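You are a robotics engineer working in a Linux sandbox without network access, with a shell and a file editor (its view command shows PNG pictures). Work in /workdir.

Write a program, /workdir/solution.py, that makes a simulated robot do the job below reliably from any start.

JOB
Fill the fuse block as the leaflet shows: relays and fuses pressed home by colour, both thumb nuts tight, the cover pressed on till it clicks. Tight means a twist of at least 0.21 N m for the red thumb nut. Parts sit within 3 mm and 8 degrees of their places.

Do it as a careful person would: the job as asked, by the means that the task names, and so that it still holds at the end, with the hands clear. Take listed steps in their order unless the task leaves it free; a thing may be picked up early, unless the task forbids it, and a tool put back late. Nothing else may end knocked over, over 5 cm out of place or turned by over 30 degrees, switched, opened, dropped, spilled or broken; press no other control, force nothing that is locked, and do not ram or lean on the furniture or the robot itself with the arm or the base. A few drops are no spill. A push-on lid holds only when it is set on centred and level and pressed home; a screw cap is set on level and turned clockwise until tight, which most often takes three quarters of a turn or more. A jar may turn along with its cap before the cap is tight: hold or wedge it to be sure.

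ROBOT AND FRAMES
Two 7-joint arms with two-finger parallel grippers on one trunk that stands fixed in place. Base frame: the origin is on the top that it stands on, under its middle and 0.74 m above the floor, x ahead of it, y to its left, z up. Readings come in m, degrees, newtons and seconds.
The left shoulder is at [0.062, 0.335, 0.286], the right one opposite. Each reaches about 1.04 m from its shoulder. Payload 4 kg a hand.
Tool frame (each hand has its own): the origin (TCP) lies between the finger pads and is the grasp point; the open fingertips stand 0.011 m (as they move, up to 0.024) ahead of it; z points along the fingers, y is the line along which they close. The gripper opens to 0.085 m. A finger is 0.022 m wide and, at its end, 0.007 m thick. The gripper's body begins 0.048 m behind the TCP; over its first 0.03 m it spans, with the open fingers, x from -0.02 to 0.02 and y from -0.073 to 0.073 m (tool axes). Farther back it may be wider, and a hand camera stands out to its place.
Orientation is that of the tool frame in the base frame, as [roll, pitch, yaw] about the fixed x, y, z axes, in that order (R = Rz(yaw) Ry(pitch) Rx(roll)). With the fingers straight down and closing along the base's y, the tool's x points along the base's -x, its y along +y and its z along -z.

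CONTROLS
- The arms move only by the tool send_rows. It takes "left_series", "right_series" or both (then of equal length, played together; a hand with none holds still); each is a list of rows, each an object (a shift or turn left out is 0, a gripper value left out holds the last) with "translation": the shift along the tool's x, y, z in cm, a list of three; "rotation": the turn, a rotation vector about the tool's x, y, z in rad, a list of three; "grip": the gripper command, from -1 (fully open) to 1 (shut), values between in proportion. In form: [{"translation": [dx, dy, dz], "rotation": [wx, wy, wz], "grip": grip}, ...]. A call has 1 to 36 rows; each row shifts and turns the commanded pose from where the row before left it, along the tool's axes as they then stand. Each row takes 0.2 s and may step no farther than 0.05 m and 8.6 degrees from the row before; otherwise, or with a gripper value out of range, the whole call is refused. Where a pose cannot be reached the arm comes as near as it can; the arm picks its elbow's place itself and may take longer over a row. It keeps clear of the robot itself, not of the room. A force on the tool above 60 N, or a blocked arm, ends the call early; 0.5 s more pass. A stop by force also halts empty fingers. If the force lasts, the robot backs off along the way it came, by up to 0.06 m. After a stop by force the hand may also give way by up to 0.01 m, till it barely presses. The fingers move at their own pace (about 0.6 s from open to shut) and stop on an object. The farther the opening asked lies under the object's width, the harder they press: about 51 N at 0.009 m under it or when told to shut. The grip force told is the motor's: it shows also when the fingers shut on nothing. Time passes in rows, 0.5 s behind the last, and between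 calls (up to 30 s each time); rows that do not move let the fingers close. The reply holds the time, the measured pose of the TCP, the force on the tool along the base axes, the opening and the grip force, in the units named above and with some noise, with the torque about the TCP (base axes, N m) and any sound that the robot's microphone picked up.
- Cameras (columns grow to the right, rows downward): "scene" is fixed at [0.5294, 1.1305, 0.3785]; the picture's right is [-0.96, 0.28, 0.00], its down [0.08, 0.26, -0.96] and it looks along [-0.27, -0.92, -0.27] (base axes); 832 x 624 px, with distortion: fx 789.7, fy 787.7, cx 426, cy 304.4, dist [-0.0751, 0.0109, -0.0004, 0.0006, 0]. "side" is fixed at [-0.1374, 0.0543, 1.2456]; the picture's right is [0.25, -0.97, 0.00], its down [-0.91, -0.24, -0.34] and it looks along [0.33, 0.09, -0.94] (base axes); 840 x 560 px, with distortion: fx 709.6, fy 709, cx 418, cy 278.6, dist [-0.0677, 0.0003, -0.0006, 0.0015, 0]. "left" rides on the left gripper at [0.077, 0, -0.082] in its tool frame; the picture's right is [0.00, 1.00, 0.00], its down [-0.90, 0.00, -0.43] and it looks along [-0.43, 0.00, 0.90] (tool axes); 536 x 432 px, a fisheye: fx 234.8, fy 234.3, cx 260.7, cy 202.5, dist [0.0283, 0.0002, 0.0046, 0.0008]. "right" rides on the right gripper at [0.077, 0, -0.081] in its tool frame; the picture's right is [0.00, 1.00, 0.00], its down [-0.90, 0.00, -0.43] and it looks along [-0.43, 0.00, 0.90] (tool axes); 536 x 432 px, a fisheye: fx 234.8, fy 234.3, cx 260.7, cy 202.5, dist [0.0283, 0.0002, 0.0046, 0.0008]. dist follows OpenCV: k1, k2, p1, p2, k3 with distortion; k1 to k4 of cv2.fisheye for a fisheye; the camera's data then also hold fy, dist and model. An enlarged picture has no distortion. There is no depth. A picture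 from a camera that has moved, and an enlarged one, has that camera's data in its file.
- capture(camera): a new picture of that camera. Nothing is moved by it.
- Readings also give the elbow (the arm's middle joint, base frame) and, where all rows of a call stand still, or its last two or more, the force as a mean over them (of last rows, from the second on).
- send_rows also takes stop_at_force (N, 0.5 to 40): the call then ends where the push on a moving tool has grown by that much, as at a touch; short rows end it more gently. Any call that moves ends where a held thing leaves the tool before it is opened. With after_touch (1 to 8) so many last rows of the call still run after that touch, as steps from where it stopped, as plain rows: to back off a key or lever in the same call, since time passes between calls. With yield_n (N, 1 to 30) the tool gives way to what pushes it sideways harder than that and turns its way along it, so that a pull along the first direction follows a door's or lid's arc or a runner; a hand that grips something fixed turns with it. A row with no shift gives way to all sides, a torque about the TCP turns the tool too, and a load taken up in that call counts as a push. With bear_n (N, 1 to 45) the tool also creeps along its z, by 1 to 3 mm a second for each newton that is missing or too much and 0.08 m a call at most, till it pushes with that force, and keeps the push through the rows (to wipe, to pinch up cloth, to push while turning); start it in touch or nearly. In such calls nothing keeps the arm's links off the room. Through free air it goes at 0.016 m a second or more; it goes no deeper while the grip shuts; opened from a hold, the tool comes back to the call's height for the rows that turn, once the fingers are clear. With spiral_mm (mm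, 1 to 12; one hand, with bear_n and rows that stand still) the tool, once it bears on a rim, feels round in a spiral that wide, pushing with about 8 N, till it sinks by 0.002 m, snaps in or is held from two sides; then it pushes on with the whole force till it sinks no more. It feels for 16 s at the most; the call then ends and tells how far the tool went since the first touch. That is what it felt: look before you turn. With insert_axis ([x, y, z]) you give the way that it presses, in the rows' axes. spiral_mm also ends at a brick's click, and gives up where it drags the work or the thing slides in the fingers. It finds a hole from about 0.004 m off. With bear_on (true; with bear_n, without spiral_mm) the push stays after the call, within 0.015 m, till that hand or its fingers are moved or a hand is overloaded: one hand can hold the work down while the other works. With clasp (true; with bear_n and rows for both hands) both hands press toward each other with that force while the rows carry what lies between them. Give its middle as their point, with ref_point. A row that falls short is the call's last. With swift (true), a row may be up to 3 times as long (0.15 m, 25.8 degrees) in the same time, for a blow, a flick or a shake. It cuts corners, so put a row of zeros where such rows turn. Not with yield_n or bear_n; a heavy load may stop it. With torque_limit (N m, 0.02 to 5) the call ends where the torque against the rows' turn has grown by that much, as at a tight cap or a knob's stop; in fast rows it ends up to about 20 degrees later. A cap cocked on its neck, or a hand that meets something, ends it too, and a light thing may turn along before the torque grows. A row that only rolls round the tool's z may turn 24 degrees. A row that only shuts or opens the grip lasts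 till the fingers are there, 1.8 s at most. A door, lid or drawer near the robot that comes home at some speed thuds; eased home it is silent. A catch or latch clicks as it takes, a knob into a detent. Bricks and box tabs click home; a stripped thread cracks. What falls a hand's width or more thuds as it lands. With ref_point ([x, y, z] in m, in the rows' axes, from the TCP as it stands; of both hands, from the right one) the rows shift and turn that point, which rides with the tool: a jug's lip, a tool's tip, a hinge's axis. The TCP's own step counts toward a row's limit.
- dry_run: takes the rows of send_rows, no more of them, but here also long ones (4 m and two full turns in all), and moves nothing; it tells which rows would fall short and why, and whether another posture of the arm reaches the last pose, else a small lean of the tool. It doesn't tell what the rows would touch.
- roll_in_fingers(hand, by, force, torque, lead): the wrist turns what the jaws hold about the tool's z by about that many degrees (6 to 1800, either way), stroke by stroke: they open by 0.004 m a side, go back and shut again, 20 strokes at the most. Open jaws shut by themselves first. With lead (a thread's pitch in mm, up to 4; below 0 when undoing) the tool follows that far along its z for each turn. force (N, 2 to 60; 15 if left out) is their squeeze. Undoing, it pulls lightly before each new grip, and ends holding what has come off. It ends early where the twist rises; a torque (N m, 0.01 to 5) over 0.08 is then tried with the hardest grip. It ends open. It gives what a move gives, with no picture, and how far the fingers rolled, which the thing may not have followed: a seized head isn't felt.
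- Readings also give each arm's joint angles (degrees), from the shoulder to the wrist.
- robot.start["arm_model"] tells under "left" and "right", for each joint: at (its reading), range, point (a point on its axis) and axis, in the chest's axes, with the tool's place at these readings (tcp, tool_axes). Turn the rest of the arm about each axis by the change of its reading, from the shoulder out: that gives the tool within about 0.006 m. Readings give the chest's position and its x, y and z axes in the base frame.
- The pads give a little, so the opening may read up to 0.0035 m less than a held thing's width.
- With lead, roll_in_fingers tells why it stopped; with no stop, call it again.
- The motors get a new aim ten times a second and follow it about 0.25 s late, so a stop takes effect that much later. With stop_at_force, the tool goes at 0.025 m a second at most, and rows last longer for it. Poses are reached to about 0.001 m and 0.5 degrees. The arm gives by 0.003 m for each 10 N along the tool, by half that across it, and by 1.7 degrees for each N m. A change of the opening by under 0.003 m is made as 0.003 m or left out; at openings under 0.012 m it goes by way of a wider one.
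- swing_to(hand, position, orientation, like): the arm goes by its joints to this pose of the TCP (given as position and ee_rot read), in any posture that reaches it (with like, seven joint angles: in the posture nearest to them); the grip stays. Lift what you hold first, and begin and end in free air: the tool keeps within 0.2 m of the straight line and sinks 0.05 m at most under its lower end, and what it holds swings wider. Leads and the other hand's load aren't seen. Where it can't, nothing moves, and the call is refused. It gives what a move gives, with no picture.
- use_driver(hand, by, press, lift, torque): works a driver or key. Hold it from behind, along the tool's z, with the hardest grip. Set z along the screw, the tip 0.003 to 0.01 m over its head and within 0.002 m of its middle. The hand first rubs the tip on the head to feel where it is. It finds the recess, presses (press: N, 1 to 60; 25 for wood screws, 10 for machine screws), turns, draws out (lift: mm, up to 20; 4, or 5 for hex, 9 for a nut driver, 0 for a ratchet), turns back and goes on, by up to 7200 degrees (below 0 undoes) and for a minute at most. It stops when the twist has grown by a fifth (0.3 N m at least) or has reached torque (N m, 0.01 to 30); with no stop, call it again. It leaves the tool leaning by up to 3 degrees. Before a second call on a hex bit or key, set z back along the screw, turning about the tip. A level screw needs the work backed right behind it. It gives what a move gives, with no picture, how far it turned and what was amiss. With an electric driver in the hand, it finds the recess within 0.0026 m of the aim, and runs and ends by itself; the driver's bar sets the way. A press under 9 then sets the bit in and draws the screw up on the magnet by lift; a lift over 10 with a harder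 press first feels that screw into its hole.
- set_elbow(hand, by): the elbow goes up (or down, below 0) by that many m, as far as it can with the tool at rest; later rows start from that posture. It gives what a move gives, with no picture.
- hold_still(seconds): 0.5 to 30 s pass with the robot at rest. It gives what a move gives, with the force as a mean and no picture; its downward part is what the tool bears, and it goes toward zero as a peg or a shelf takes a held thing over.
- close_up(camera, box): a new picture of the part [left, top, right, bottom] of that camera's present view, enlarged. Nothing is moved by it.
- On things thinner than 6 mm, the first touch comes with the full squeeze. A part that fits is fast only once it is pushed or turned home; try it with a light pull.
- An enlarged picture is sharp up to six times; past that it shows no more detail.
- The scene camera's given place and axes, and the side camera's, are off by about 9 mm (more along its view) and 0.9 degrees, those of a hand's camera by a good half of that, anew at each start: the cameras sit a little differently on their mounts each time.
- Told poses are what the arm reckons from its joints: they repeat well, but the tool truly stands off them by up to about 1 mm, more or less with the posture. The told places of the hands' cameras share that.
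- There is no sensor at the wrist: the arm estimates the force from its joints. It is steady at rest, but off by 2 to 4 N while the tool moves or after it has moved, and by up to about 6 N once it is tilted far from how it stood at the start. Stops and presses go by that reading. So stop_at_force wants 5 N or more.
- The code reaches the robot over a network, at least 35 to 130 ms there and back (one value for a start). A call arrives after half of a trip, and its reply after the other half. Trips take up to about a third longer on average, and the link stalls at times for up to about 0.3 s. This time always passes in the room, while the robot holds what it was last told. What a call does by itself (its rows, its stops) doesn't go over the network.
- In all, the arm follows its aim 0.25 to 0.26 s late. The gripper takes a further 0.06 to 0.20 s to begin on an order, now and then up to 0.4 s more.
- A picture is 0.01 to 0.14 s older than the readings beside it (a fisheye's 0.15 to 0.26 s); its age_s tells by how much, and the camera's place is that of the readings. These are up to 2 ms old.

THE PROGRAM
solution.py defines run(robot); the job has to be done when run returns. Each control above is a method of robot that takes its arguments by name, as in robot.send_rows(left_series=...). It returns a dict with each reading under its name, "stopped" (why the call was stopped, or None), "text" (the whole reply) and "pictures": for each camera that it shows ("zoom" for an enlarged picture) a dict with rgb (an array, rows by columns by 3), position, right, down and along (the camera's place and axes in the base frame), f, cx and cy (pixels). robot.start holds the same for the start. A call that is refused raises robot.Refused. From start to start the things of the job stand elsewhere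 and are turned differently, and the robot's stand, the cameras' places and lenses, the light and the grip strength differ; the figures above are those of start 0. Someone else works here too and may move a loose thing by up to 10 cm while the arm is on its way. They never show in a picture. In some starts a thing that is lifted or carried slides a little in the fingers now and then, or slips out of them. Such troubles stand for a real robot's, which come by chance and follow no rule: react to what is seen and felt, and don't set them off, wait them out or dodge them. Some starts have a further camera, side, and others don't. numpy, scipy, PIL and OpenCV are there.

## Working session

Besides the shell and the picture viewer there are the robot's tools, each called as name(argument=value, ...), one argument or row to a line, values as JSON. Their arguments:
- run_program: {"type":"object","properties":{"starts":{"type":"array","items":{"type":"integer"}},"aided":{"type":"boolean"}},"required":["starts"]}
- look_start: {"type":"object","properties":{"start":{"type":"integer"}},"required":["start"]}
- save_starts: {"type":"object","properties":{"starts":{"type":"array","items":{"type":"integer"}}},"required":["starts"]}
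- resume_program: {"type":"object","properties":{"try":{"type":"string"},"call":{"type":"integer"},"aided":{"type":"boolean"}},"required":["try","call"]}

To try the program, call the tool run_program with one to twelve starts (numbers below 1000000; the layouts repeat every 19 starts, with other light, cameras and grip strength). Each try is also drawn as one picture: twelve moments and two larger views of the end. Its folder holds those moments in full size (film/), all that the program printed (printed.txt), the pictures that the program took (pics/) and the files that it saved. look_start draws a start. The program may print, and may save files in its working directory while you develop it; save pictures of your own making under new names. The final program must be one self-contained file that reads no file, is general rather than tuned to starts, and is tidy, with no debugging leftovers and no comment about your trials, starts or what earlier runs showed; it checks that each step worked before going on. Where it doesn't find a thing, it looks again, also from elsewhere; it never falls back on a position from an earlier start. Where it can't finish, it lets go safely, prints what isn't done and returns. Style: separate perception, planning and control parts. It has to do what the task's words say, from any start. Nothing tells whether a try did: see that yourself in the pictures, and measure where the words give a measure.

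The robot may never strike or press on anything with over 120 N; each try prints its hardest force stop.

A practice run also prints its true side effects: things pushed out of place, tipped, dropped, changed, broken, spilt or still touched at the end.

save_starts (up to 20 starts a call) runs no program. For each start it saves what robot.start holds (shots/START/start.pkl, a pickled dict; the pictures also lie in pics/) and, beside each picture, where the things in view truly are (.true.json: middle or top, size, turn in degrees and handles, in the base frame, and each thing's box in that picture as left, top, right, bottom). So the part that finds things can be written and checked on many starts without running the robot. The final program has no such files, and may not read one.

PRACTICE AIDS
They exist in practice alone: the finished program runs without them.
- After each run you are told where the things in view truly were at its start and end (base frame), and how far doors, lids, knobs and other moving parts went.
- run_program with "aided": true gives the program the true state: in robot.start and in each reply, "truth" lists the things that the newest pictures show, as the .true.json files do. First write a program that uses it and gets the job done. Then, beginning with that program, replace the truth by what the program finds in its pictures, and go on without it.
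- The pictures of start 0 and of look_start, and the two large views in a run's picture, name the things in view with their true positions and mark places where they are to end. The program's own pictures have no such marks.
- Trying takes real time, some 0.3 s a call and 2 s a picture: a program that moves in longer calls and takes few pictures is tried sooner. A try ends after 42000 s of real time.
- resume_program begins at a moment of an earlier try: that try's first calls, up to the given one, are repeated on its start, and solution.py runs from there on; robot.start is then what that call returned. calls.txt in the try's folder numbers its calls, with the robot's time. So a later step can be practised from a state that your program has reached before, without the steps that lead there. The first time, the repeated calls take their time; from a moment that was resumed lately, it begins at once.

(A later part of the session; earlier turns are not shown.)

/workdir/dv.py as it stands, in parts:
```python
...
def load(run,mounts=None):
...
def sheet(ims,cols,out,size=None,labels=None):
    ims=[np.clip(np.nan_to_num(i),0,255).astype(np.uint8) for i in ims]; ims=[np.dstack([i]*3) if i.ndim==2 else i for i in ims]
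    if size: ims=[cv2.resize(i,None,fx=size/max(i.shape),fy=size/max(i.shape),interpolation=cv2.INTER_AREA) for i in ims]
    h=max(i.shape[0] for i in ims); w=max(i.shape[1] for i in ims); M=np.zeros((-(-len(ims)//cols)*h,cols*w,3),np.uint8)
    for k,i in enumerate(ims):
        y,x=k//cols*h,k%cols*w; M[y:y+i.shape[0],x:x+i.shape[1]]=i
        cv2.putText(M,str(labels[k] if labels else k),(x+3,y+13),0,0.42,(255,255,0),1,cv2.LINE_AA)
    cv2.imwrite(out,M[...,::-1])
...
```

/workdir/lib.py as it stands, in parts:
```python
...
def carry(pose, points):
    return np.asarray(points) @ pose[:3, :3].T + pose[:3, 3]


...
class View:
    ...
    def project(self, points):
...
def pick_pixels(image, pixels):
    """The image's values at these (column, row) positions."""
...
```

View /workdir/v/a.png

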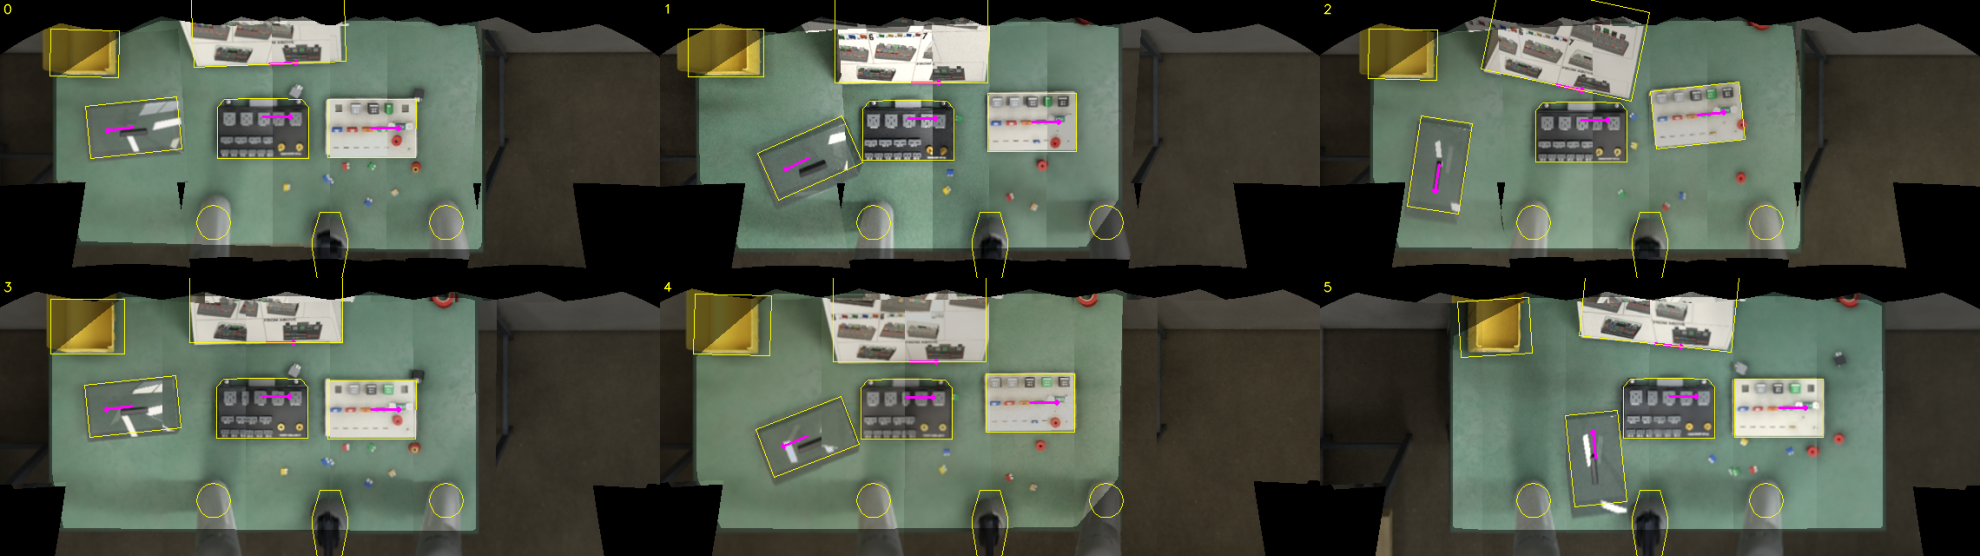

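run_program(
  starts=[19,21,22,23,24,25,26,27,28,29,30,31],
)

```text
start 19: the program ran to its end; ended at 191 s after 106 calls; force stops 0; side effects: none; picture: runs/012_start19/film.png
truly, at the start (base frame, m): main fuse middle [0.333, -0.206, 0.028], turned -90.0 degrees; black plug-in relay middle [0.383, -0.122, 0.025], turned -90.0 degrees; grey plug-in relay middle [0.434, 0.095, 0.014], turned -30.0 degrees; green plug-in relay middle [0.383, -0.17, 0.025], turned -90.0 degrees; black plug-in relay middle [0.418, -0.257, 0.017], turned -6.0 degrees; grey plug-in relay middle [0.383, -0.074, 0.025], turned -90.0 degrees; orange maxi fuse middle [0.325, -0.106, 0.023], turned -90.0 degrees; blue maxi fuse middle [0.325, -0.022, 0.023], turned -90.0 degrees; green maxi fuse middle [0.325, -0.148, 0.023], turned -90.0 degrees; red maxi fuse middle [0.325, -0.064, 0.023], turned -90.0 degrees; red blade fuse middle [0.207, -0.046, 0.002], turned -175.0 degrees; blue blade fuse middle [0.16, 0.002, 0.002], turned -151.0 degrees; beige blade fuse middle [0.129, -0.184, 0.002], turned 120.0 degrees; yellow blade fuse middle [0.132, 0.126, 0.002], turned 179.0 degrees; blue blade fuse middle [0.099, -0.113, 0.002], turned -117.0 degrees; green blade fuse middle [0.205, -0.124, 0.002], turned 143.0 degrees
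truly, at the end (base frame, m): main fuse middle [0.333, -0.206, 0.028], turned -90.0 degrees; black plug-in relay middle [0.383, -0.122, 0.025], turned -90.0 degrees; grey plug-in relay middle [0.434, 0.095, 0.014], turned -30.0 degrees; green plug-in relay middle [0.383, -0.17, 0.025], turned -90.0 degrees; black plug-in relay middle [0.418, -0.257, 0.017], turned -6.0 degrees; grey plug-in relay middle [0.383, -0.074, 0.025], turned -90.0 degrees; orange maxi fuse middle [0.325, -0.106, 0.023], turned -90.0 degrees; blue maxi fuse middle [0.325, -0.022, 0.023], turned -90.0 degrees; green maxi fuse middle [0.325, -0.148, 0.023], turned -90.0 degrees; red maxi fuse middle [0.325, -0.064, 0.023], turned -90.0 degrees; red blade fuse middle [0.207, -0.046, 0.002], turned -175.0 degrees; blue blade fuse middle [0.16, 0.002, 0.002], turned -151.0 degrees; beige blade fuse middle [0.129, -0.184, 0.002], turned 120.0 degrees; yellow blade fuse middle [0.132, 0.126, 0.002], turned 179.0 degrees; blue blade fuse middle [0.099, -0.113, 0.002], turned -117.0 degrees; green blade fuse middle [0.205, -0.124, 0.002], turned 143.0 degrees
block [(array([0.36 , 0.195]), np.float64(0.61)), (array([0.36 , 0.242]), np.float64(0.45)), (array([0.275, 0.195]), np.float64(0.41))]
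left t 46 40 err 0.09 [ 0.5 -1.4  1.8] [0.04 0.24 0.15] [358.8 193.2] -89.94
left t 52 40 err 0.09 [2.3 0.3 2.4] [-0.25  0.26  0.07] [357.2 190.4] -89.82
left t 64 40 err 0.08 [2.7 0.8 2.4] [-0.19  0.09  0.3 ] [357.2 189.9] -90.09
left t 71 40 err 0.17 [2.6 0.5 2. ] [-0.23  0.13  0.24] [357.3 190.1] -90.03
right t 81 39 err 0.05 [ 0.  -0.3  0.9] [ 0.64 -0.04 -0.02] [357.3 192.1] -89.92
right t 88 40 err 0.06 [2.4 0.5 1. ] [ 0.43 -0.15 -0.08] [358.1 189.8] -89.92
right t 92 38 err 0.06 [2.4 0.2 0.8] [ 0.35 -0.15 -0.06] [358.1 189.7] -89.95
right t 107 40 err 0.07 [2.3 0.3 0.8] [ 0.38 -0.1  -0.16] [358.2 189.9] -89.85
no camera gets a view of [ 0.05 -0.35  0.01]
no camera gets a view of [0.62 0.03 0.01]
t 190.3

start 21: the program ran to its end; ended at 179 s after 104 calls; force stops 0; side effects: none; picture: runs/012_start21/film.png
truly, at the start (base frame, m): main fuse middle [0.385, -0.223, 0.028], turned -85.0 degrees; black plug-in relay middle [0.428, -0.135, 0.025], turned -85.0 degrees; grey plug-in relay middle [0.419, -0.04, 0.025], turned -85.0 degrees; green plug-in relay middle [0.432, -0.183, 0.025], turned -85.0 degrees; black plug-in relay middle [0.436, -0.231, 0.025], turned -85.0 degrees; grey plug-in relay middle [0.424, -0.088, 0.025], turned -85.0 degrees; orange maxi fuse middle [0.368, -0.124, 0.023], turned -85.0 degrees; blue maxi fuse middle [0.361, -0.041, 0.023], turned -85.0 degrees; green maxi fuse middle [0.372, -0.166, 0.023], turned -85.0 degrees; red maxi fuse middle [0.365, -0.083, 0.023], turned -85.0 degrees; red blade fuse middle [0.09, -0.051, 0.002], turned -125.0 degrees; blue blade fuse middle [0.367, 0.04, 0.002], turned -41.0 degrees; beige blade fuse middle [0.318, -0.186, 0.021], turned -85.0 degrees;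 yellow blade fuse middle [0.277, 0.037, 0.002], turned -16.0 degrees; blue blade fuse middle [0.121, -0.101, 0.002], turned 174.0 degrees; green blade fuse middle [0.128, 0.075, 0.002], turned -57.0 degrees
truly, at the end (base frame, m): main fuse middle [0.385, -0.223, 0.028], turned -85.0 degrees; black plug-in relay middle [0.428, -0.135, 0.025], turned -85.0 degrees; grey plug-in relay middle [0.419, -0.04, 0.025], turned -85.0 degrees; green plug-in relay middle [0.432, -0.183, 0.025], turned -85.0 degrees; black plug-in relay middle [0.436, -0.231, 0.025], turned -85.0 degrees; grey plug-in relay middle [0.424, -0.088, 0.025], turned -85.0 degrees; orange maxi fuse middle [0.368, -0.124, 0.023], turned -85.0 degrees; blue maxi fuse middle [0.361, -0.041, 0.023], turned -85.0 degrees; green maxi fuse middle [0.372, -0.166, 0.023], turned -85.0 degrees; red maxi fuse middle [0.365, -0.083, 0.023], turned -85.0 degrees; red blade fuse middle [0.09, -0.051, 0.002], turned -125.0 degrees; blue blade fuse middle [0.367, 0.04, 0.002], turned -41.0 degrees; beige blade fuse middle [0.318, -0.186, 0.021], turned -85.0 degrees; yellow blade fuse middle [0.277, 0.037, 0.002], turned -16.0 degrees; blue blade fuse middle [0.121, -0.101, 0.002], turned 174.0 degrees; green blade fuse middle [0.128, 0.075, 0.002], turned -57.0 degrees
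block [(array([0.362, 0.195]), np.float64(0.66)), (array([0.362, 0.24 ]), np.float64(0.49)), (array([0.362, 0.145]), np.float64(0.44))]
left t 45 40 err 0.06 [-0.3  0.4 -0.9] [0.02 0.06 0.03] [359.2 192.3] -90.34
left t 51 40 err 0.07 [ 0.7  1.6 -0.7] [-0.24  0.36 -0.3 ] [358.2 190.2] -89.86
left t 62 40 err 0.15 [ 1.3  2.2 -1. ] [-0.16  0.29 -0.29] [358.5 190. ] -89.89
left t 69 40 err 0.15 [ 1.3  1.7 -1.2] [-0.24  0.3  -0.29] [358.6 190.1] -89.88
right t 79 40 err 0.07 [-0.  -1.9  4. ] [ 0.28 -0.38 -0.17] [357.  184.8] -90.32
right t 86 40 err 0.07 [-0.9 -6.4  1.8] [ 0.2  -0.43 -0.19] [358.4 189.4] -90.35
right t 90 37 err 0.10 [-0.7 -6.5  1.7] [ 0.19 -0.6  -0.  ] [358.3 189.3] -90.59
right t 105 40 err 0.11 [-1.2 -6.5  1.6] [ 0.19 -0.51  0.05] [358.4 189.3] -90.60
no camera gets a view of [ 0.05 -0.36  0.01]
no camera gets a view of [0.62 0.02 0.01]
t 179.2

start 22: the program ran to its end; ended at 192 s after 104 calls; force stops 0; side effects: none; picture: runs/012_start22/film.png
truly, at the start (base frame, m): main fuse middle [0.333, -0.156, 0.028], turned -90.0 degrees; black plug-in relay middle [0.383, -0.072, 0.025], turned -90.0 degrees; grey plug-in relay middle [0.417, 0.085, 0.014], turned 153.0 degrees; green plug-in relay middle [0.383, -0.12, 0.025], turned -90.0 degrees; black plug-in relay middle [0.383, -0.168, 0.025], turned -90.0 degrees; grey plug-in relay middle [0.383, -0.024, 0.025], turned -90.0 degrees; orange maxi fuse middle [0.325, -0.056, 0.023], turned -90.0 degrees; blue maxi fuse middle [0.325, 0.028, 0.023], turned -90.0 degrees; green maxi fuse middle [0.325, -0.098, 0.023], turned -90.0 degrees; red maxi fuse middle [0.325, -0.014, 0.023], turned -90.0 degrees; red blade fuse middle [0.269, -0.055, 0.021], turned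 -90.0 degrees; blue blade fuse middle [0.137, 0.128, 0.002], turned -174.0 degrees; beige blade fuse middle [0.09, -0.099, 0.002], turned 114.0 degrees; yellow blade fuse middle [0.131, 0.036, 0.002], turned 21.0 degrees; blue blade fuse middle [0.196, -0.113, 0.002], turned 176.0 degrees; green blade fuse middle [0.174, -0.018, 0.002], turned -175.0 degrees
truly, at the end (base frame, m): main fuse middle [0.333, -0.156, 0.028], turned -90.0 degrees; black plug-in relay middle [0.383, -0.072, 0.025], turned -90.0 degrees; grey plug-in relay middle [0.417, 0.085, 0.014], turned 153.0 degrees; green plug-in relay middle [0.383, -0.12, 0.025], turned -90.0 degrees; black plug-in relay middle [0.383, -0.168, 0.025], turned -90.0 degrees; grey plug-in relay middle [0.383, -0.024, 0.025], turned -90.0 degrees; orange maxi fuse middle [0.325, -0.056, 0.023], turned -90.0 degrees; blue maxi fuse middle [0.325, 0.028, 0.023], turned -90.0 degrees; green maxi fuse middle [0.325, -0.098, 0.023], turned -90.0 degrees; red maxi fuse middle [0.325, -0.014, 0.023], turned -90.0 degrees; red blade fuse middle [0.269, -0.055, 0.021], turned -90.0 degrees; blue blade fuse middle [0.137, 0.128, 0.002], turned -174.0 degrees; beige blade fuse middle [0.09, -0.099, 0.002], turned 114.0 degrees; yellow blade fuse middle [0.131, 0.036, 0.002], turned 21.0 degrees; blue blade fuse middle [0.196, -0.113, 0.002], turned 176.0 degrees; green blade fuse middle [0.174, -0.018, 0.002], turned -175.0 degrees
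block [(array([0.355, 0.235]), np.float64(0.67)), (array([0.355, 0.282]), np.float64(0.49)), (array([0.355, 0.188]), np.float64(0.44))]
left t 46 36 err 0.07 [-1.7  4.7 -8. ] [ 0.43  0.04 -0.09] [356.9 233.3] -90.26
left t 53 40 err 0.06 [-7.5  0.9 -9.5] [ 0.38  0.26 -0.15] [357.6 239.8] -90.08
left t 64 40 err 0.15 [ -6.7   1.5 -10. ] [ 0.44  0.17 -0.18] [358.  239.7] -90.07
left t 71 40 err 0.20 [ -7.    0.8 -10.4] [ 0.31  0.23 -0.22] [358.2 239.9] -90.02
right t 81 39 err 0.06 [ 0.1 -0.2  0.5] [0.17 0.15 0.07] [356.7 240.2] -89.72
right t 88 40 err 0.06 [ 0.6 -1.2 -0.1] [0.01 0.1  0.04] [357.2 240.5] -89.70
right t 93 36 err 0.11 [ 0.7 -1.9 -0.6] [-0.16  0.21 -0.21] [357.4 240.8] -89.43
right t 108 40 err 0.12 [ 0.  -1.8 -0.6] [-0.11  0.17  0.17] [357.5 240.5] -89.78
no camera gets a view of [ 0.05 -0.3   0.01]
no camera gets a view of [0.62 0.08 0.01]
t 191.7

start 23: the program ran to its end; ended at 182 s after 104 calls; force stops 0; side effects: none; picture: runs/012_start23/film.png
truly, at the start (base frame, m): main fuse middle [0.333, -0.156, 0.028], turned -90.0 degrees; black plug-in relay middle [0.383, -0.072, 0.025], turned -90.0 degrees; grey plug-in relay middle [0.441, 0.036, 0.014], turned 104.0 degrees; green plug-in relay middle [0.509, -0.129, 0.014], turned -121.0 degrees; black plug-in relay middle [0.36, -0.227, 0.014], turned 163.0 degrees; grey plug-in relay middle [0.383, -0.024, 0.025], turned -90.0 degrees; orange maxi fuse middle [0.325, -0.056, 0.023], turned -90.0 degrees; blue maxi fuse middle [0.325, 0.028, 0.023], turned -90.0 degrees; green maxi fuse middle [0.325, -0.098, 0.023], turned -90.0 degrees; red maxi fuse middle [0.325, -0.014, 0.023], turned -90.0 degrees; red blade fuse middle [0.178, -0.039, 0.002], turned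 165.0 degrees; blue blade fuse middle [0.269, 0.032, 0.021], turned -90.0 degrees; beige blade fuse middle [0.269, -0.113, 0.021], turned -90.0 degrees; yellow blade fuse middle [0.269, 0.003, 0.021], turned -90.0 degrees; blue blade fuse middle [0.095, -0.083, 0.002], turned -42.0 degrees; green blade fuse middle [0.269, -0.026, 0.021], turned -90.0 degrees
truly, at the end (base frame, m): main fuse middle [0.333, -0.156, 0.028], turned -90.0 degrees; black plug-in relay middle [0.383, -0.072, 0.025], turned -90.0 degrees; grey plug-in relay middle [0.441, 0.036, 0.014], turned 104.0 degrees; green plug-in relay middle [0.509, -0.129, 0.014], turned -121.0 degrees; black plug-in relay middle [0.36, -0.227, 0.014], turned 163.0 degrees; grey plug-in relay middle [0.383, -0.024, 0.025], turned -90.0 degrees; orange maxi fuse middle [0.325, -0.056, 0.023], turned -90.0 degrees; blue maxi fuse middle [0.325, 0.028, 0.023], turned -90.0 degrees; green maxi fuse middle [0.325, -0.098, 0.023], turned -90.0 degrees; red maxi fuse middle [0.325, -0.014, 0.023], turned -90.0 degrees; red blade fuse middle [0.178, -0.039, 0.002], turned 165.0 degrees; blue blade fuse middle [0.269, 0.032, 0.021], turned -90.0 degrees; beige blade fuse middle [0.269, -0.113, 0.021], turned -90.0 degrees; yellow blade fuse middle [0.269, 0.003, 0.021], turned -90.0 degrees; blue blade fuse middle [0.095, -0.083, 0.002], turned -42.0 degrees; green blade fuse middle [0.269, -0.026, 0.021], turned -90.0 degrees
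block [(array([0.362, 0.252]), np.float64(0.68)), (array([0.362, 0.3  ]), np.float64(0.49)), (array([0.277, 0.252]), np.float64(0.45))]
left t 44 31 err 0.09 [ 1.2 -5.1  6.9] [-0.3   0.37  0.39] [358.4 245.6] -90.34
left t 51 39 err 0.07 [ 5.8 -1.8  7.6] [-0.31  0.29  0.64] [358.  239.8] -90.62
left t 62 40 err 0.13 [ 6.  -2.3  7.1] [-0.53  0.57  0.01] [358.2 240. ] -89.92
left t 69 40 err 0.13 [ 6.  -2.4  6.9] [-0.55  0.53 -0.  ] [358.2 240.2] -89.92
right t 80 33 err 0.06 [ 0.2 -2.3  9. ] [0.1  0.02 0.01] [356.3 246.9] -89.83
right t 86 40 err 0.06 [ 4.4  2.2 10.9] [0.05 0.09 0.04] [357.6 240.3] -89.87
right t 91 34 err 0.09 [ 4.5  1.9 10.8] [-0.01 -0.03  0.29] [357.8 240. ] -90.15
right t 106 40 err 0.11 [ 4.2  2.1 11. ] [ 0.06 -0.24  0.73] [357.9 239.7] -90.61
no camera gets a view of [ 0.05 -0.29  0.01]
no camera gets a view of [0.62 0.09 0.01]
t 182.2

start 24: the program ran to its end; ended at 185 s after 104 calls; force stops 0; side effects: none; picture: runs/012_start24/film.png
truly, at the start (base frame, m): main fuse middle [0.333, -0.156, 0.028], turned -90.0 degrees; black plug-in relay middle [0.383, -0.072, 0.025], turned -90.0 degrees; grey plug-in relay middle [0.448, 0.075, 0.014], turned 85.0 degrees; green plug-in relay middle [0.383, -0.12, 0.025], turned -90.0 degrees; black plug-in relay middle [0.425, -0.263, 0.014], turned -25.0 degrees; grey plug-in relay middle [0.383, -0.024, 0.025], turned -90.0 degrees; orange maxi fuse middle [0.325, -0.056, 0.023], turned -90.0 degrees; blue maxi fuse middle [0.325, 0.028, 0.023], turned -90.0 degrees; green maxi fuse middle [0.325, -0.098, 0.023], turned -90.0 degrees; red maxi fuse middle [0.325, -0.014, 0.023], turned -90.0 degrees; red blade fuse middle [0.269, -0.055, 0.021], turned -90.0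 degrees; blue blade fuse middle [0.158, 0.082, 0.002], turned -34.0 degrees; beige blade fuse middle [0.161, -0.079, 0.002], turned -142.0 degrees; yellow blade fuse middle [0.298, -0.028, 0.021], turned -78.0 degrees; blue blade fuse middle [0.269, -0.084, 0.021], turned -90.0 degrees; green blade fuse middle [0.269, -0.026, 0.021], turned -90.0 degrees
truly, at the end (base frame, m): main fuse middle [0.333, -0.156, 0.028], turned -90.0 degrees; black plug-in relay middle [0.383, -0.072, 0.025], turned -90.0 degrees; grey plug-in relay middle [0.448, 0.075, 0.014], turned 85.0 degrees; green plug-in relay middle [0.383, -0.12, 0.025], turned -90.0 degrees; black plug-in relay middle [0.425, -0.263, 0.014], turned -25.0 degrees; grey plug-in relay middle [0.383, -0.024, 0.025], turned -90.0 degrees; orange maxi fuse middle [0.325, -0.056, 0.023], turned -90.0 degrees; blue maxi fuse middle [0.325, 0.028, 0.023], turned -90.0 degrees; green maxi fuse middle [0.325, -0.098, 0.023], turned -90.0 degrees; red maxi fuse middle [0.325, -0.014, 0.023], turned -90.0 degrees; red blade fuse middle [0.269, -0.055, 0.021], turned -90.0 degrees; blue blade fuse middle [0.158, 0.082, 0.002], turned -34.0 degrees; beige blade fuse middle [0.161, -0.079, 0.002], turned -142.0 degrees; yellow blade fuse middle [0.298, -0.028, 0.021], turned -78.0 degrees; blue blade fuse middle [0.269, -0.084, 0.021], turned -90.0 degrees; green blade fuse middle [0.269, -0.026, 0.021], turned -90.0 degrees
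block [(array([0.362, 0.235]), np.float64(0.69)), (array([0.362, 0.28 ]), np.float64(0.5)), (array([0.277, 0.235]), np.float64(0.45))]
left t 46 40 err 0.07 [-0.5  1.4 -1.9] [ 0.08 -0.25 -0.22] [361.3 235.9] -90.06
left t 52 40 err 0.07 [-5.3  0.9 -1. ] [-0.09 -0.1  -0.39] [358.4 239.8] -89.82
left t 63 39 err 0.22 [-4.1  1.6 -1.5] [-0.01 -0.26 -0.45] [359.  239.6] -89.81
left t 70 40 err 0.26 [-4.7  0.9 -2.2] [-0.13 -0.13 -0.31] [359.3 239.6] -89.91
right t 80 33 err 0.05 [-0.  -2.3  8.8] [0.04 0.18 0.09] [361.5 243.1] -89.98
right t 86 40 err 0.06 [-1.8  0.9 10. ] [-0.01  0.36  0.16] [358.7 240.5] -89.93
right t 91 36 err 0.06 [-1.9  1.2 10.3] [0.07 0.34 0.22] [358.7 240.5] -90.00
right t 106 40 err 0.09 [-1.7  1.6 10.4] [0.17 0.31 0.22] [358.6 240.4] -89.99
no camera gets a view of [ 0.05 -0.3   0.01]
no camera gets a view of [0.62 0.08 0.01]
t 184.7

start 25: the program ran to its end; ended at 187 s after 106 calls; force stops 0; side effects: none; picture: runs/012_start25/film.png
truly, at the start (base frame, m): main fuse middle [0.283, -0.206, 0.028], turned -90.0 degrees; black plug-in relay middle [0.333, -0.122, 0.025], turned -90.0 degrees; grey plug-in relay middle [0.396, -0.037, 0.014], turned -56.0 degrees; green plug-in relay middle [0.333, -0.17, 0.025], turned -90.0 degrees; black plug-in relay middle [0.39, -0.269, 0.014], turned 165.0 degrees; grey plug-in relay middle [0.333, -0.074, 0.025], turned -90.0 degrees; orange maxi fuse middle [0.275, -0.106, 0.023], turned -90.0 degrees; blue maxi fuse middle [0.305, 0.037, 0.004], turned -27.0 degrees; green maxi fuse middle [0.275, -0.148, 0.023], turned -90.0 degrees; red maxi fuse middle [0.275, -0.064, 0.023], turned -90.0 degrees; red blade fuse middle [0.087, 0.003, 0.002], turned -30.0 degrees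; blue blade fuse middle [0.125, 0.055, 0.002], turned 124.0 degrees; beige blade fuse middle [-0.001, -0.087, 0.002], turned 8.0 degrees; yellow blade fuse middle [0.125, 0.155, 0.002], turned -56.0 degrees; blue blade fuse middle [0.153, -0.043, 0.002], turned -162.0 degrees; green blade fuse middle [0.219, -0.076, 0.021], turned -90.0 degrees
truly, at the end (base frame, m): main fuse middle [0.283, -0.206, 0.028], turned -90.0 degrees; black plug-in relay middle [0.333, -0.122, 0.025], turned -90.0 degrees; grey plug-in relay middle [0.396, -0.037, 0.014], turned -56.0 degrees; green plug-in relay middle [0.333, -0.17, 0.025], turned -90.0 degrees; black plug-in relay middle [0.39, -0.269, 0.014], turned 165.0 degrees; grey plug-in relay middle [0.333, -0.074, 0.025], turned -90.0 degrees; orange maxi fuse middle [0.275, -0.106, 0.023], turned -90.0 degrees; blue maxi fuse middle [0.305, 0.037, 0.004], turned -27.0 degrees; green maxi fuse middle [0.275, -0.148, 0.023], turned -90.0 degrees; red maxi fuse middle [0.275, -0.064, 0.023], turned -90.0 degrees; red blade fuse middle [0.087, 0.003, 0.002], turned -30.0 degrees; blue blade fuse middle [0.125, 0.055, 0.002], turned 124.0 degrees; beige blade fuse middle [-0.001, -0.087, 0.002], turned 8.0 degrees; yellow blade fuse middle [0.125, 0.155, 0.002], turned -56.0 degrees; blue blade fuse middle [0.153, -0.043, 0.002], turned -162.0 degrees; green blade fuse middle [0.219, -0.076, 0.021], turned -90.0 degrees
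block [(array([0.308, 0.198]), np.float64(0.59)), (array([0.308, 0.245]), np.float64(0.44)), (array([0.222, 0.198]), np.float64(0.41))]
left t 46 38 err 0.09 [ 1.4 -3.5  6.3] [0.1  0.3  0.16] [307.6 193.5] -89.55
left t 52 40 err 0.07 [ 4.1 -2.   6.2] [0.03 0.24 0.23] [307.6 190.4] -89.64
left t 63 36 err 0.10 [ 4.8 -1.1  6.2] [ 0.15 -0.03  0.73] [307.6 189.4] -90.21
left t 70 40 err 0.16 [ 4.3 -1.4  5.8] [0.09 0.17 0.68] [307.9 189.5] -90.09
right t 80 38 err 0.05 [-0.   0.   0.3] [ 0.17 -0.12 -0.05] [311.1 192.8] -89.88
right t 87 40 err 0.06 [-0.5  3.4  2. ] [ 0.04 -0.18 -0.08] [308.3 189.5] -89.88
right t 91 40 err 0.09 [-0.4  3.2  1.8] [-0.03 -0.46  0.35] [308.3 189.2] -90.41
right t 106 40 err 0.09 [-1.   3.3  1.9] [ 0.03 -0.43  0.62] [308.3 189. ] -90.65
no camera gets a view of [ 0.05 -0.35  0.01]
no camera gets a view of [0.62 0.03 0.01]
t 187.4

start 26: the program ran to its end; ended at 182 s after 107 calls; force stops 0; side effects: none; picture: runs/012_start26/film.png
truly, at the start (base frame, m): main fuse middle [0.333, -0.156, 0.028], turned -90.0 degrees; black plug-in relay middle [0.383, -0.072, 0.025], turned -90.0 degrees; grey plug-in relay middle [0.383, 0.024, 0.025], turned -90.0 degrees; green plug-in relay middle [0.383, -0.12, 0.025], turned -90.0 degrees; black plug-in relay middle [0.484, -0.158, 0.014], turned -45.0 degrees; grey plug-in relay middle [0.481, 0.026, 0.014], turned -50.0 degrees; orange maxi fuse middle [0.325, -0.056, 0.023], turned -90.0 degrees; blue maxi fuse middle [0.325, 0.028, 0.023], turned -90.0 degrees; green maxi fuse middle [0.325, -0.098, 0.023], turned -90.0 degrees; red maxi fuse middle [0.325, -0.014, 0.023], turned -90.0 degrees; red blade fuse middle [0.126, -0.038, 0.002], turned 103.0 degrees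; blue blade fuse middle [0.15, 0.091, 0.002], turned -31.0 degrees; beige blade fuse middle [0.103, -0.095, 0.002], turned 23.0 degrees; yellow blade fuse middle [0.099, 0.082, 0.002], turned 51.0 degrees; blue blade fuse middle [0.078, -0.029, 0.002], turned 78.0 degrees; green blade fuse middle [0.269, -0.026, 0.021], turned -90.0 degrees
truly, at the end (base frame, m): main fuse middle [0.333, -0.156, 0.028], turned -90.0 degrees; black plug-in relay middle [0.383, -0.072, 0.025], turned -90.0 degrees; grey plug-in relay middle [0.383, 0.024, 0.025], turned -90.0 degrees; green plug-in relay middle [0.383, -0.12, 0.025], turned -90.0 degrees; black plug-in relay middle [0.484, -0.158, 0.014], turned -45.0 degrees; grey plug-in relay middle [0.481, 0.026, 0.014], turned -50.0 degrees; orange maxi fuse middle [0.325, -0.056, 0.023], turned -90.0 degrees; blue maxi fuse middle [0.325, 0.028, 0.023], turned -90.0 degrees; green maxi fuse middle [0.325, -0.098, 0.023], turned -90.0 degrees; red maxi fuse middle [0.325, -0.014, 0.023], turned -90.0 degrees; red blade fuse middle [0.126, -0.038, 0.002], turned 103.0 degrees; blue blade fuse middle [0.15, 0.091, 0.002], turned -31.0 degrees; beige blade fuse middle [0.103, -0.095, 0.002], turned 23.0 degrees; yellow blade fuse middle [0.099, 0.082, 0.002], turned 51.0 degrees; blue blade fuse middle [0.078, -0.029, 0.002], turned 78.0 degrees; green blade fuse middle [0.269, -0.026, 0.021], turned -90.0 degrees
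block [(array([0.358, 0.24 ]), np.float64(0.72)), (array([0.358, 0.287]), np.float64(0.52)), (array([0.358, 0.192]), np.float64(0.48))]
left t 41 40 err 0.06 [-0.1  0.3 -0.3] [ 0.28 -0.06 -0.12] [357.7 240.7] -89.87
left t 48 40 err 0.06 [-0.1 -0.2 -0.8] [ 0.1  -0.04 -0.17] [357.6 240.8] -89.80
left t 58 39 err 0.15 [ 0.6  0.5 -1.1] [ 0.18 -0.17 -0.05] [358.  240.4] -89.98
left t 66 40 err 0.14 [ 0.5  0.2 -1.3] [ 0.12 -0.14 -0.1 ] [358.  240.5] -89.93
right t 76 38 err 0.04 [ 0.  -1.7  3.7] [-0.02  0.29  0.13] [356.1 238.8] -89.74
right t 82 40 err 0.05 [ 0.3 -3.8  2.6] [0.05 0.37 0.16] [357.9 240.8] -89.75
right t 87 37 err 0.10 [ 0.1 -4.2  2.4] [-0.04  0.26  0.54] [358.1 240.5] -90.17
right t 102 40 err 0.10 [ 0.1 -4.2  2.4] [-0.    0.18  0.73] [358.1 240.3] -90.39
no camera gets a view of [ 0.05 -0.29  0.01]
t 181.7

start 27: the program ran to its end; ended at 189 s after 107 calls; force stops 0; side effects: none; picture: runs/012_start27/film.png
truly, at the start (base frame, m): main fuse middle [0.333, -0.156, 0.028], turned -90.0 degrees; black plug-in relay middle [0.516, -0.068, 0.014], turned 172.0 degrees; grey plug-in relay middle [0.393, 0.084, 0.014], turned 170.0 degrees; green plug-in relay middle [0.549, -0.011, 0.014], turned -177.0 degrees; black plug-in relay middle [0.37, -0.25, 0.014], turned 122.0 degrees; grey plug-in relay middle [0.453, 0.02, 0.014], turned 115.0 degrees; orange maxi fuse middle [0.325, -0.056, 0.023], turned -90.0 degrees; blue maxi fuse middle [0.324, 0.082, 0.004], turned 149.0 degrees; green maxi fuse middle [0.325, -0.098, 0.023], turned -90.0 degrees; red maxi fuse middle [0.325, -0.014, 0.023], turned -90.0 degrees; red blade fuse middle [0.269, -0.055, 0.021], turned -90.0 degrees; blue blade fuse middle [0.255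, 0.091, 0.002], turned -141.0 degrees; beige blade fuse middle [0.269, -0.113, 0.021], turned -90.0 degrees; yellow blade fuse middle [0.182, 0.102, 0.002], turned -95.0 degrees; blue blade fuse middle [0.269, -0.084, 0.021], turned -90.0 degrees; green blade fuse middle [0.221, -0.068, 0.002], turned -30.0 degrees
truly, at the end (base frame, m): main fuse middle [0.333, -0.156, 0.028], turned -90.0 degrees; black plug-in relay middle [0.516, -0.068, 0.014], turned 172.0 degrees; grey plug-in relay middle [0.393, 0.084, 0.014], turned 170.0 degrees; green plug-in relay middle [0.549, -0.011, 0.014], turned -177.0 degrees; black plug-in relay middle [0.37, -0.25, 0.014], turned 122.0 degrees; grey plug-in relay middle [0.453, 0.02, 0.014], turned 115.0 degrees; orange maxi fuse middle [0.325, -0.056, 0.023], turned -90.0 degrees; blue maxi fuse middle [0.324, 0.082, 0.004], turned 149.0 degrees; green maxi fuse middle [0.325, -0.098, 0.023], turned -90.0 degrees; red maxi fuse middle [0.325, -0.014, 0.023], turned -90.0 degrees; red blade fuse middle [0.269, -0.055, 0.021], turned -90.0 degrees; blue blade fuse middle [0.255, 0.091, 0.002], turned -141.0 degrees; beige blade fuse middle [0.269, -0.113, 0.021], turned -90.0 degrees; yellow blade fuse middle [0.182, 0.102, 0.002], turned -95.0 degrees; blue blade fuse middle [0.269, -0.084, 0.021], turned -90.0 degrees; green blade fuse middle [0.221, -0.068, 0.002], turned -30.0 degrees
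block [(array([0.36 , 0.245]), np.float64(0.63)), (array([0.36 , 0.292]), np.float64(0.47)), (array([0.36 , 0.198]), np.float64(0.41))]
left t 46 40 err 0.05 [ 0.4 -1.2  1.5] [0.2  0.17 0.07] [359.7 244.5] -89.61
left t 52 40 err 0.07 [3.6 2.1 3.2] [ 0.16 -0.05  0.21] [357.7 240.1] -89.86
left t 63 40 err 0.19 [4.6 3.3 2.9] [ 0.31 -0.23  0.4 ] [358.1 239.4] -90.13
left t 70 40 err 0.18 [4.5 2.7 2.6] [ 0.2  -0.19  0.28] [358.2 239.7] -89.99
right t 81 40 err 0.06 [-0.   0.3 -0.8] [ 0.22 -0.22 -0.1 ] [358.  237.9] -89.73
right t 87 40 err 0.05 [-0.8 -1.5 -1.7] [ 0.17 -0.25 -0.11] [358.1 240. ] -89.72
right t 92 37 err 0.12 [-0.7 -2.4 -2.2] [-0.02 -0.3   0.03] [358.4 239.9] -89.88
right t 107 40 err 0.10 [-1.  -2.1 -2. ] [ 0.07 -0.25  0.06] [358.4 239.9] -89.87
no camera gets a view of [ 0.05 -0.3   0.01]
t 189.1

start 28: the program ran to its end; ended at 201 s after 105 calls; force stops 0; side effects: none; picture: runs/012_start28/film.png
truly, at the start (base frame, m): main fuse middle [0.202, -0.174, 0.028], turned -85.0 degrees; black plug-in relay middle [0.464, -0.072, 0.014], turned 99.0 degrees; grey plug-in relay middle [0.359, 0.023, 0.014], turned -167.0 degrees; green plug-in relay middle [0.375, -0.137, 0.014], turned 111.0 degrees; black plug-in relay middle [0.289, -0.268, 0.014], turned -137.0 degrees; grey plug-in relay middle [0.292, -0.055, 0.014], turned -158.0 degrees; orange maxi fuse middle [0.186, -0.075, 0.023], turned -85.0 degrees; blue maxi fuse middle [0.332, 0.09, 0.004], turned -21.0 degrees; green maxi fuse middle [0.189, -0.117, 0.023], turned -85.0 degrees; red maxi fuse middle [0.182, -0.034, 0.023], turned -85.0 degrees; red blade fuse middle [0.13, -0.079, 0.021], turned -85.0 degrees; blue blade fuse middle [0.199, 0.086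, 0.002], turned 24.0 degrees; beige blade fuse middle [0.135, -0.137, 0.021], turned -85.0 degrees; yellow blade fuse middle [0.125, -0.022, 0.021], turned -85.0 degrees; blue blade fuse middle [0.132, -0.108, 0.021], turned -85.0 degrees; green blade fuse middle [0.127, -0.05, 0.021], turned -85.0 degrees
truly, at the end (base frame, m): main fuse middle [0.202, -0.174, 0.028], turned -85.0 degrees; black plug-in relay middle [0.464, -0.072, 0.014], turned 99.0 degrees; grey plug-in relay middle [0.359, 0.023, 0.014], turned -167.0 degrees; green plug-in relay middle [0.375, -0.137, 0.014], turned 111.0 degrees; black plug-in relay middle [0.289, -0.268, 0.014], turned -137.0 degrees; grey plug-in relay middle [0.292, -0.055, 0.014], turned -158.0 degrees; orange maxi fuse middle [0.186, -0.075, 0.023], turned -85.0 degrees; blue maxi fuse middle [0.332, 0.09, 0.004], turned -21.0 degrees; green maxi fuse middle [0.189, -0.117, 0.023], turned -85.0 degrees; red maxi fuse middle [0.182, -0.034, 0.023], turned -85.0 degrees; red blade fuse middle [0.13, -0.079, 0.021], turned -85.0 degrees; blue blade fuse middle [0.199, 0.086, 0.002], turned 24.0 degrees; beige blade fuse middle [0.135, -0.137, 0.021], turned -85.0 degrees; yellow blade fuse middle [0.125, -0.022, 0.021], turned -85.0 degrees; blue blade fuse middle [0.132, -0.108, 0.021], turned -85.0 degrees; green blade fuse middle [0.127, -0.05, 0.021], turned -85.0 degrees
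block [(array([0.258, 0.238]), np.float64(0.54)), (array([0.178, 0.238]), np.float64(0.45)), (array([0.26 , 0.285]), np.float64(0.4))]
left t 46 40 err 0.05 [ 1.1 -2.7  5.6] [ 0.28  0.02 -0.08] [266.2 235.8] -90.38
left t 53 40 err 0.06 [-6.2  0.3  9.8] [ 0.07  0.19 -0.28] [257.7 239.8] -90.09
left t 64 35 err 0.17 [-5.7  0.3  9.5] [ 0.13  0.2  -0.53] [258.1 240.4] -89.88
left t 70 40 err 0.16 [-5.9  0.4  9.5] [ 0.13  0.22 -0.36] [258.  240.1] -90.01
right t 81 38 err 0.08 [-0.  -2.2  6.2] [ 0.01 -0.02 -0.01] [258.6 239.9] -89.96
right t 88 40 err 0.07 [-1.1 -2.4  6. ] [ 0.03 -0.06 -0.03] [257.7 240.8] -89.96
right t 94 40 err 0.16 [-1.  -2.9  5.7] [-0.21 -0.04 -0.01] [257.9 240.4] -89.95
right t 114 40 err 0.16 [-0.4 -2.6  5.6] [-0.17 -0.18 -0.08] [258.  240.4] -89.95
no camera gets a view of [ 0.05 -0.31  0.01]
no camera gets a view of [0.24 0.26 0.01]
no camera gets a view of [0.43 0.45 0.01]
t 201.1

start 29: the program ran to its end; ended at 187 s after 104 calls; force stops 0; side effects: none; picture: runs/012_start29/film.png
truly, at the start (base frame, m): main fuse middle [0.345, -0.176, 0.028], turned -95.0 degrees; black plug-in relay middle [0.402, -0.097, 0.025], turned -95.0 degrees; grey plug-in relay middle [0.426, 0.09, 0.014], turned -61.0 degrees; green plug-in relay middle [0.398, -0.144, 0.025], turned -95.0 degrees; black plug-in relay middle [0.394, -0.192, 0.025], turned -95.0 degrees; grey plug-in relay middle [0.406, -0.049, 0.025], turned -95.0 degrees; orange maxi fuse middle [0.345, -0.076, 0.023], turned -95.0 degrees; blue maxi fuse middle [0.222, 0.209, 0.004], turned -167.0 degrees; green maxi fuse middle [0.342, -0.118, 0.023], turned -95.0 degrees; red maxi fuse middle [0.349, -0.034, 0.023], turned -95.0 degrees; red blade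 fuse middle [0.13, 0.004, 0.002], turned -43.0 degrees; blue blade fuse middle [0.172, 0.094, 0.002], turned 169.0 degrees; beige blade fuse middle [0.105, -0.052, 0.002], turned 160.0 degrees; yellow blade fuse middle [0.141, 0.214, 0.002], turned 6.0 degrees; blue blade fuse middle [0.287, -0.099, 0.021], turned -95.0 degrees; green blade fuse middle [0.164, -0.052, 0.002], turned 163.0 degrees
truly, at the end (base frame, m): main fuse middle [0.345, -0.176, 0.028], turned -95.0 degrees; black plug-in relay middle [0.402, -0.097, 0.025], turned -95.0 degrees; grey plug-in relay middle [0.426, 0.09, 0.014], turned -61.0 degrees; green plug-in relay middle [0.398, -0.144, 0.025], turned -95.0 degrees; black plug-in relay middle [0.394, -0.192, 0.025], turned -95.0 degrees; grey plug-in relay middle [0.406, -0.049, 0.025], turned -95.0 degrees; orange maxi fuse middle [0.345, -0.076, 0.023], turned -95.0 degrees; blue maxi fuse middle [0.222, 0.209, 0.004], turned -167.0 degrees; green maxi fuse middle [0.342, -0.118, 0.023], turned -95.0 degrees; red maxi fuse middle [0.349, -0.034, 0.023], turned -95.0 degrees; red blade fuse middle [0.13, 0.004, 0.002], turned -43.0 degrees; blue blade fuse middle [0.172, 0.094, 0.002], turned 169.0 degrees; beige blade fuse middle [0.105, -0.052, 0.002], turned 160.0 degrees; yellow blade fuse middle [0.141, 0.214, 0.002], turned 6.0 degrees; blue blade fuse middle [0.287, -0.099, 0.021], turned -95.0 degrees; green blade fuse middle [0.164, -0.052, 0.002], turned 163.0 degrees
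block [(array([0.353, 0.232]), np.float64(0.69)), (array([0.353, 0.28 ]), np.float64(0.49)), (array([0.353, 0.185]), np.float64(0.44))]
left t 42 40 err 0.06 [ 0.9 -2.5  4.1] [ 0.22 -0.02 -0.08] [358.5 233.2] -89.32
left t 48 40 err 0.08 [-6.  -6.2  3.4] [ 0.09 -0.24  0.08] [357.4 241. ] -89.57
left t 60 40 err 0.20 [-4.7 -4.6  3.2] [ 0.33 -0.56  0.45] [357.9 240. ] -90.06
left t 67 40 err 0.18 [-4.9 -5.   2.8] [ 0.27 -0.51  0.52] [358.1 240. ] -90.12
right t 77 38 err 0.06 [-0.1 -1.4  3.5] [-0.47  0.68  0.25] [360.2 240.6] -89.85
right t 84 40 err 0.05 [-1.6 -0.3  4. ] [-0.56  0.66  0.24] [358. 240.] -89.86
right t 89 36 err 0.10 [-1.5 -0.6  3.8] [-0.63  0.86 -0.27] [358.1 240.6] -89.32
right t 104 40 err 0.10 [-1.9 -0.3  4. ] [-0.53  0.89 -0.11] [358.1 240.5] -89.43
no camera gets a view of [ 0.05 -0.31  0.01]
no camera gets a view of [0.62 0.07 0.01]
t 187.3

start 30: the program ran to its end; ended at 186 s after 107 calls; force stops 0; side effects: none; picture: runs/012_start30/film.png
truly, at the start (base frame, m): main fuse middle [0.348, -0.204, 0.028], turned -103.0 degrees; black plug-in relay middle [0.415, -0.133, 0.025], turned -103.0 degrees; grey plug-in relay middle [0.44, 0.018, 0.014], turned 76.0 degrees; green plug-in relay middle [0.405, -0.18, 0.025], turned -103.0 degrees; black plug-in relay middle [0.394, -0.227, 0.025], turned -103.0 degrees; grey plug-in relay middle [0.426, -0.086, 0.025], turned -103.0 degrees; orange maxi fuse middle [0.362, -0.105, 0.023], turned -103.0 degrees; blue maxi fuse middle [0.38, -0.023, 0.023], turned -103.0 degrees; green maxi fuse middle [0.353, -0.146, 0.023], turned -103.0 degrees; red maxi fuse middle [0.371, -0.064, 0.023], turned -103.0 degrees; red blade fuse middle [0.308, -0.091, 0.021],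 turned -103.0 degrees; blue blade fuse middle [0.175, 0.066, 0.002], turned 64.0 degrees; beige blade fuse middle [0.079, -0.096, 0.002], turned -22.0 degrees; yellow blade fuse middle [0.316, 0.094, 0.002], turned 88.0 degrees; blue blade fuse middle [0.301, -0.12, 0.021], turned -103.0 degrees; green blade fuse middle [0.172, -0.018, 0.002], turned -34.0 degrees
truly, at the end (base frame, m): main fuse middle [0.348, -0.204, 0.028], turned -103.0 degrees; black plug-in relay middle [0.415, -0.133, 0.025], turned -103.0 degrees; grey plug-in relay middle [0.44, 0.018, 0.014], turned 76.0 degrees; green plug-in relay middle [0.405, -0.18, 0.025], turned -103.0 degrees; black plug-in relay middle [0.394, -0.227, 0.025], turned -103.0 degrees; grey plug-in relay middle [0.426, -0.086, 0.025], turned -103.0 degrees; orange maxi fuse middle [0.362, -0.105, 0.023], turned -103.0 degrees; blue maxi fuse middle [0.38, -0.023, 0.023], turned -103.0 degrees; green maxi fuse middle [0.353, -0.146, 0.023], turned -103.0 degrees; red maxi fuse middle [0.371, -0.064, 0.023], turned -103.0 degrees; red blade fuse middle [0.308, -0.091, 0.021], turned -103.0 degrees; blue blade fuse middle [0.175, 0.066, 0.002], turned 64.0 degrees; beige blade fuse middle [0.079, -0.096, 0.002], turned -22.0 degrees; yellow blade fuse middle [0.316, 0.094, 0.002], turned 88.0 degrees; blue blade fuse middle [0.301, -0.12, 0.021], turned -103.0 degrees; green blade fuse middle [0.172, -0.018, 0.002], turned -34.0 degrees
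block [(array([0.36, 0.24]), np.float64(0.67)), (array([0.36 , 0.285]), np.float64(0.5)), (array([0.275, 0.238]), np.float64(0.44))]
left t 46 40 err 0.08 [ 0.9 -2.8  4.5] [0.48 0.33 0.1 ] [365.9 239.7] -90.00
left t 52 40 err 0.07 [-2.9  2.3  9.6] [0.34 0.2  0.15] [357.1 239.8] -90.10
left t 63 40 err 0.17 [-1.9  2.6  9.1] [0.32 0.   0.22] [357.5 239.4] -90.23
left t 70 40 err 0.20 [-2.2  2.2  8.7] [0.25 0.08 0.21] [357.7 239.5] -90.19
right t 80 39 err 0.06 [ 0.  -1.4  2.9] [-0.03  0.62  0.24] [355.6 238. ] -89.97
right t 87 40 err 0.06 [ 2.1 -4.   1.5] [-0.17  0.59  0.22] [358.4 239.1] -89.98
right t 92 37 err 0.08 [ 2.  -4.4  1.2] [-0.29  0.68  0.06] [358.4 239.3] -89.80
right t 107 40 err 0.09 [ 1.2 -4.1  1.2] [-0.22  1.   -0.15] [358.5 239.5] -89.46
no camera gets a view of [ 0.05 -0.32  0.01]
t 185.6

start 31: the program ran to its end; ended at 187 s after 107 calls; force stops 0; side effects: none; picture: runs/012_start31/film.png
truly, at the start (base frame, m): main fuse middle [0.333, -0.156, 0.028], turned -90.0 degrees; black plug-in relay middle [0.383, -0.072, 0.025], turned -90.0 degrees; grey plug-in relay middle [0.447, 0.037, 0.014], turned -147.0 degrees; green plug-in relay middle [0.383, -0.12, 0.025], turned -90.0 degrees; black plug-in relay middle [0.383, -0.168, 0.025], turned -90.0 degrees; grey plug-in relay middle [0.383, -0.024, 0.025], turned -90.0 degrees; orange maxi fuse middle [0.325, -0.056, 0.023], turned -90.0 degrees; blue maxi fuse middle [0.325, 0.028, 0.023], turned -90.0 degrees; green maxi fuse middle [0.325, -0.098, 0.023], turned -90.0 degrees; red maxi fuse middle [0.325, -0.014, 0.023], turned -90.0 degrees; red blade fuse middle [0.175, 0.065, 0.002], turned 168.0 degrees; blue blade fuse middle [0.196, 0.203, 0.002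], turned 85.0 degrees; beige blade fuse middle [0.1, 0.008, 0.002], turned 75.0 degrees; yellow blade fuse middle [0.224, 0.156, 0.002], turned 15.0 degrees; blue blade fuse middle [0.176, 0.015, 0.002], turned -159.0 degrees; green blade fuse middle [0.269, -0.026, 0.021], turned -90.0 degrees
truly, at the end (base frame, m): main fuse middle [0.333, -0.156, 0.028], turned -90.0 degrees; black plug-in relay middle [0.383, -0.072, 0.025], turned -90.0 degrees; grey plug-in relay middle [0.447, 0.037, 0.014], turned -147.0 degrees; green plug-in relay middle [0.383, -0.12, 0.025], turned -90.0 degrees; black plug-in relay middle [0.383, -0.168, 0.025], turned -90.0 degrees; grey plug-in relay middle [0.383, -0.024, 0.025], turned -90.0 degrees; orange maxi fuse middle [0.325, -0.056, 0.023], turned -90.0 degrees; blue maxi fuse middle [0.325, 0.028, 0.023], turned -90.0 degrees; green maxi fuse middle [0.325, -0.098, 0.023], turned -90.0 degrees; red maxi fuse middle [0.325, -0.014, 0.023], turned -90.0 degrees; red blade fuse middle [0.175, 0.065, 0.002], turned 168.0 degrees; blue blade fuse middle [0.196, 0.203, 0.002], turned 85.0 degrees; beige blade fuse middle [0.1, 0.008, 0.002], turned 75.0 degrees; yellow blade fuse middle [0.224, 0.156, 0.002], turned 15.0 degrees; blue blade fuse middle [0.176, 0.015, 0.002], turned -159.0 degrees; green blade fuse middle [0.269, -0.026, 0.021], turned -90.0 degrees
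block [(array([0.355, 0.242]), np.float64(0.69)), (array([0.355, 0.29 ]), np.float64(0.51)), (array([0.355, 0.195]), np.float64(0.47))]
left t 41 40 err 0.07 [ 0.4 -1.4  1.9] [0.46 0.28 0.09] [356.9 239.3] -89.65
left t 47 40 err 0.07 [-0.2 -3.2  0.6] [0.25 0.28 0.08] [357.9 240.6] -89.61
left t 58 40 err 0.18 [ 0.9 -2.2  0.3] [0.38 0.01 0.34] [358.2 239.8] -89.96
left t 65 40 err 0.19 [ 0.8 -2.9  0.1] [0.24 0.07 0.2 ] [358.3 240.1] -89.81
right t 76 38 err 0.07 [ 0.1 -2.1  5.4] [-0.04  0.11  0.05] [354.8 239.5] -90.33
right t 82 40 err 0.06 [ 2.5 -4.6  4.2] [-0.08  0.15  0.06] [358.3 240.5] -90.32
right t 87 40 err 0.10 [ 2.7 -5.   4. ] [-0.15  0.2  -0.18] [358.5 240.7] -90.09
right t 102 40 err 0.11 [ 3.3 -4.7  4.2] [-0.08  0.01 -0.12] [358.4 240.7] -90.21
no camera gets a view of [ 0.05 -0.29  0.01]
no camera gets a view of [0.62 0.09 0.01]
no camera gets a view of [0.24 0.47 0.01]
t 186.6
```

```bash
cd /workdir
./py - <<'E'
from dv import *
ims=[];lab=[]
for run in sorted(glob.glob('runs/012*'))+['runs/011_start20']:
    V,d=load(run[5:])
    v=[v for v in V if v.tag=='leaf'][0]
    L=d['leaf']; g=np.stack(np.meshgrid(np.linspace(0.0,0.2,400),np.linspace(0.11,0,220)),-1)
    P=carry(L,np.dstack([g[...,0],g[...,1]*np.cos(np.radians(55)),g[...,1]*np.sin(np.radians(55))]))
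    ims.append(pick_pixels(v.colours,v.project(P))); lab.append(run[-2:])
sheet(ims,4,'v/a.png',labels=lab)
E
```

```text
(no output)
```

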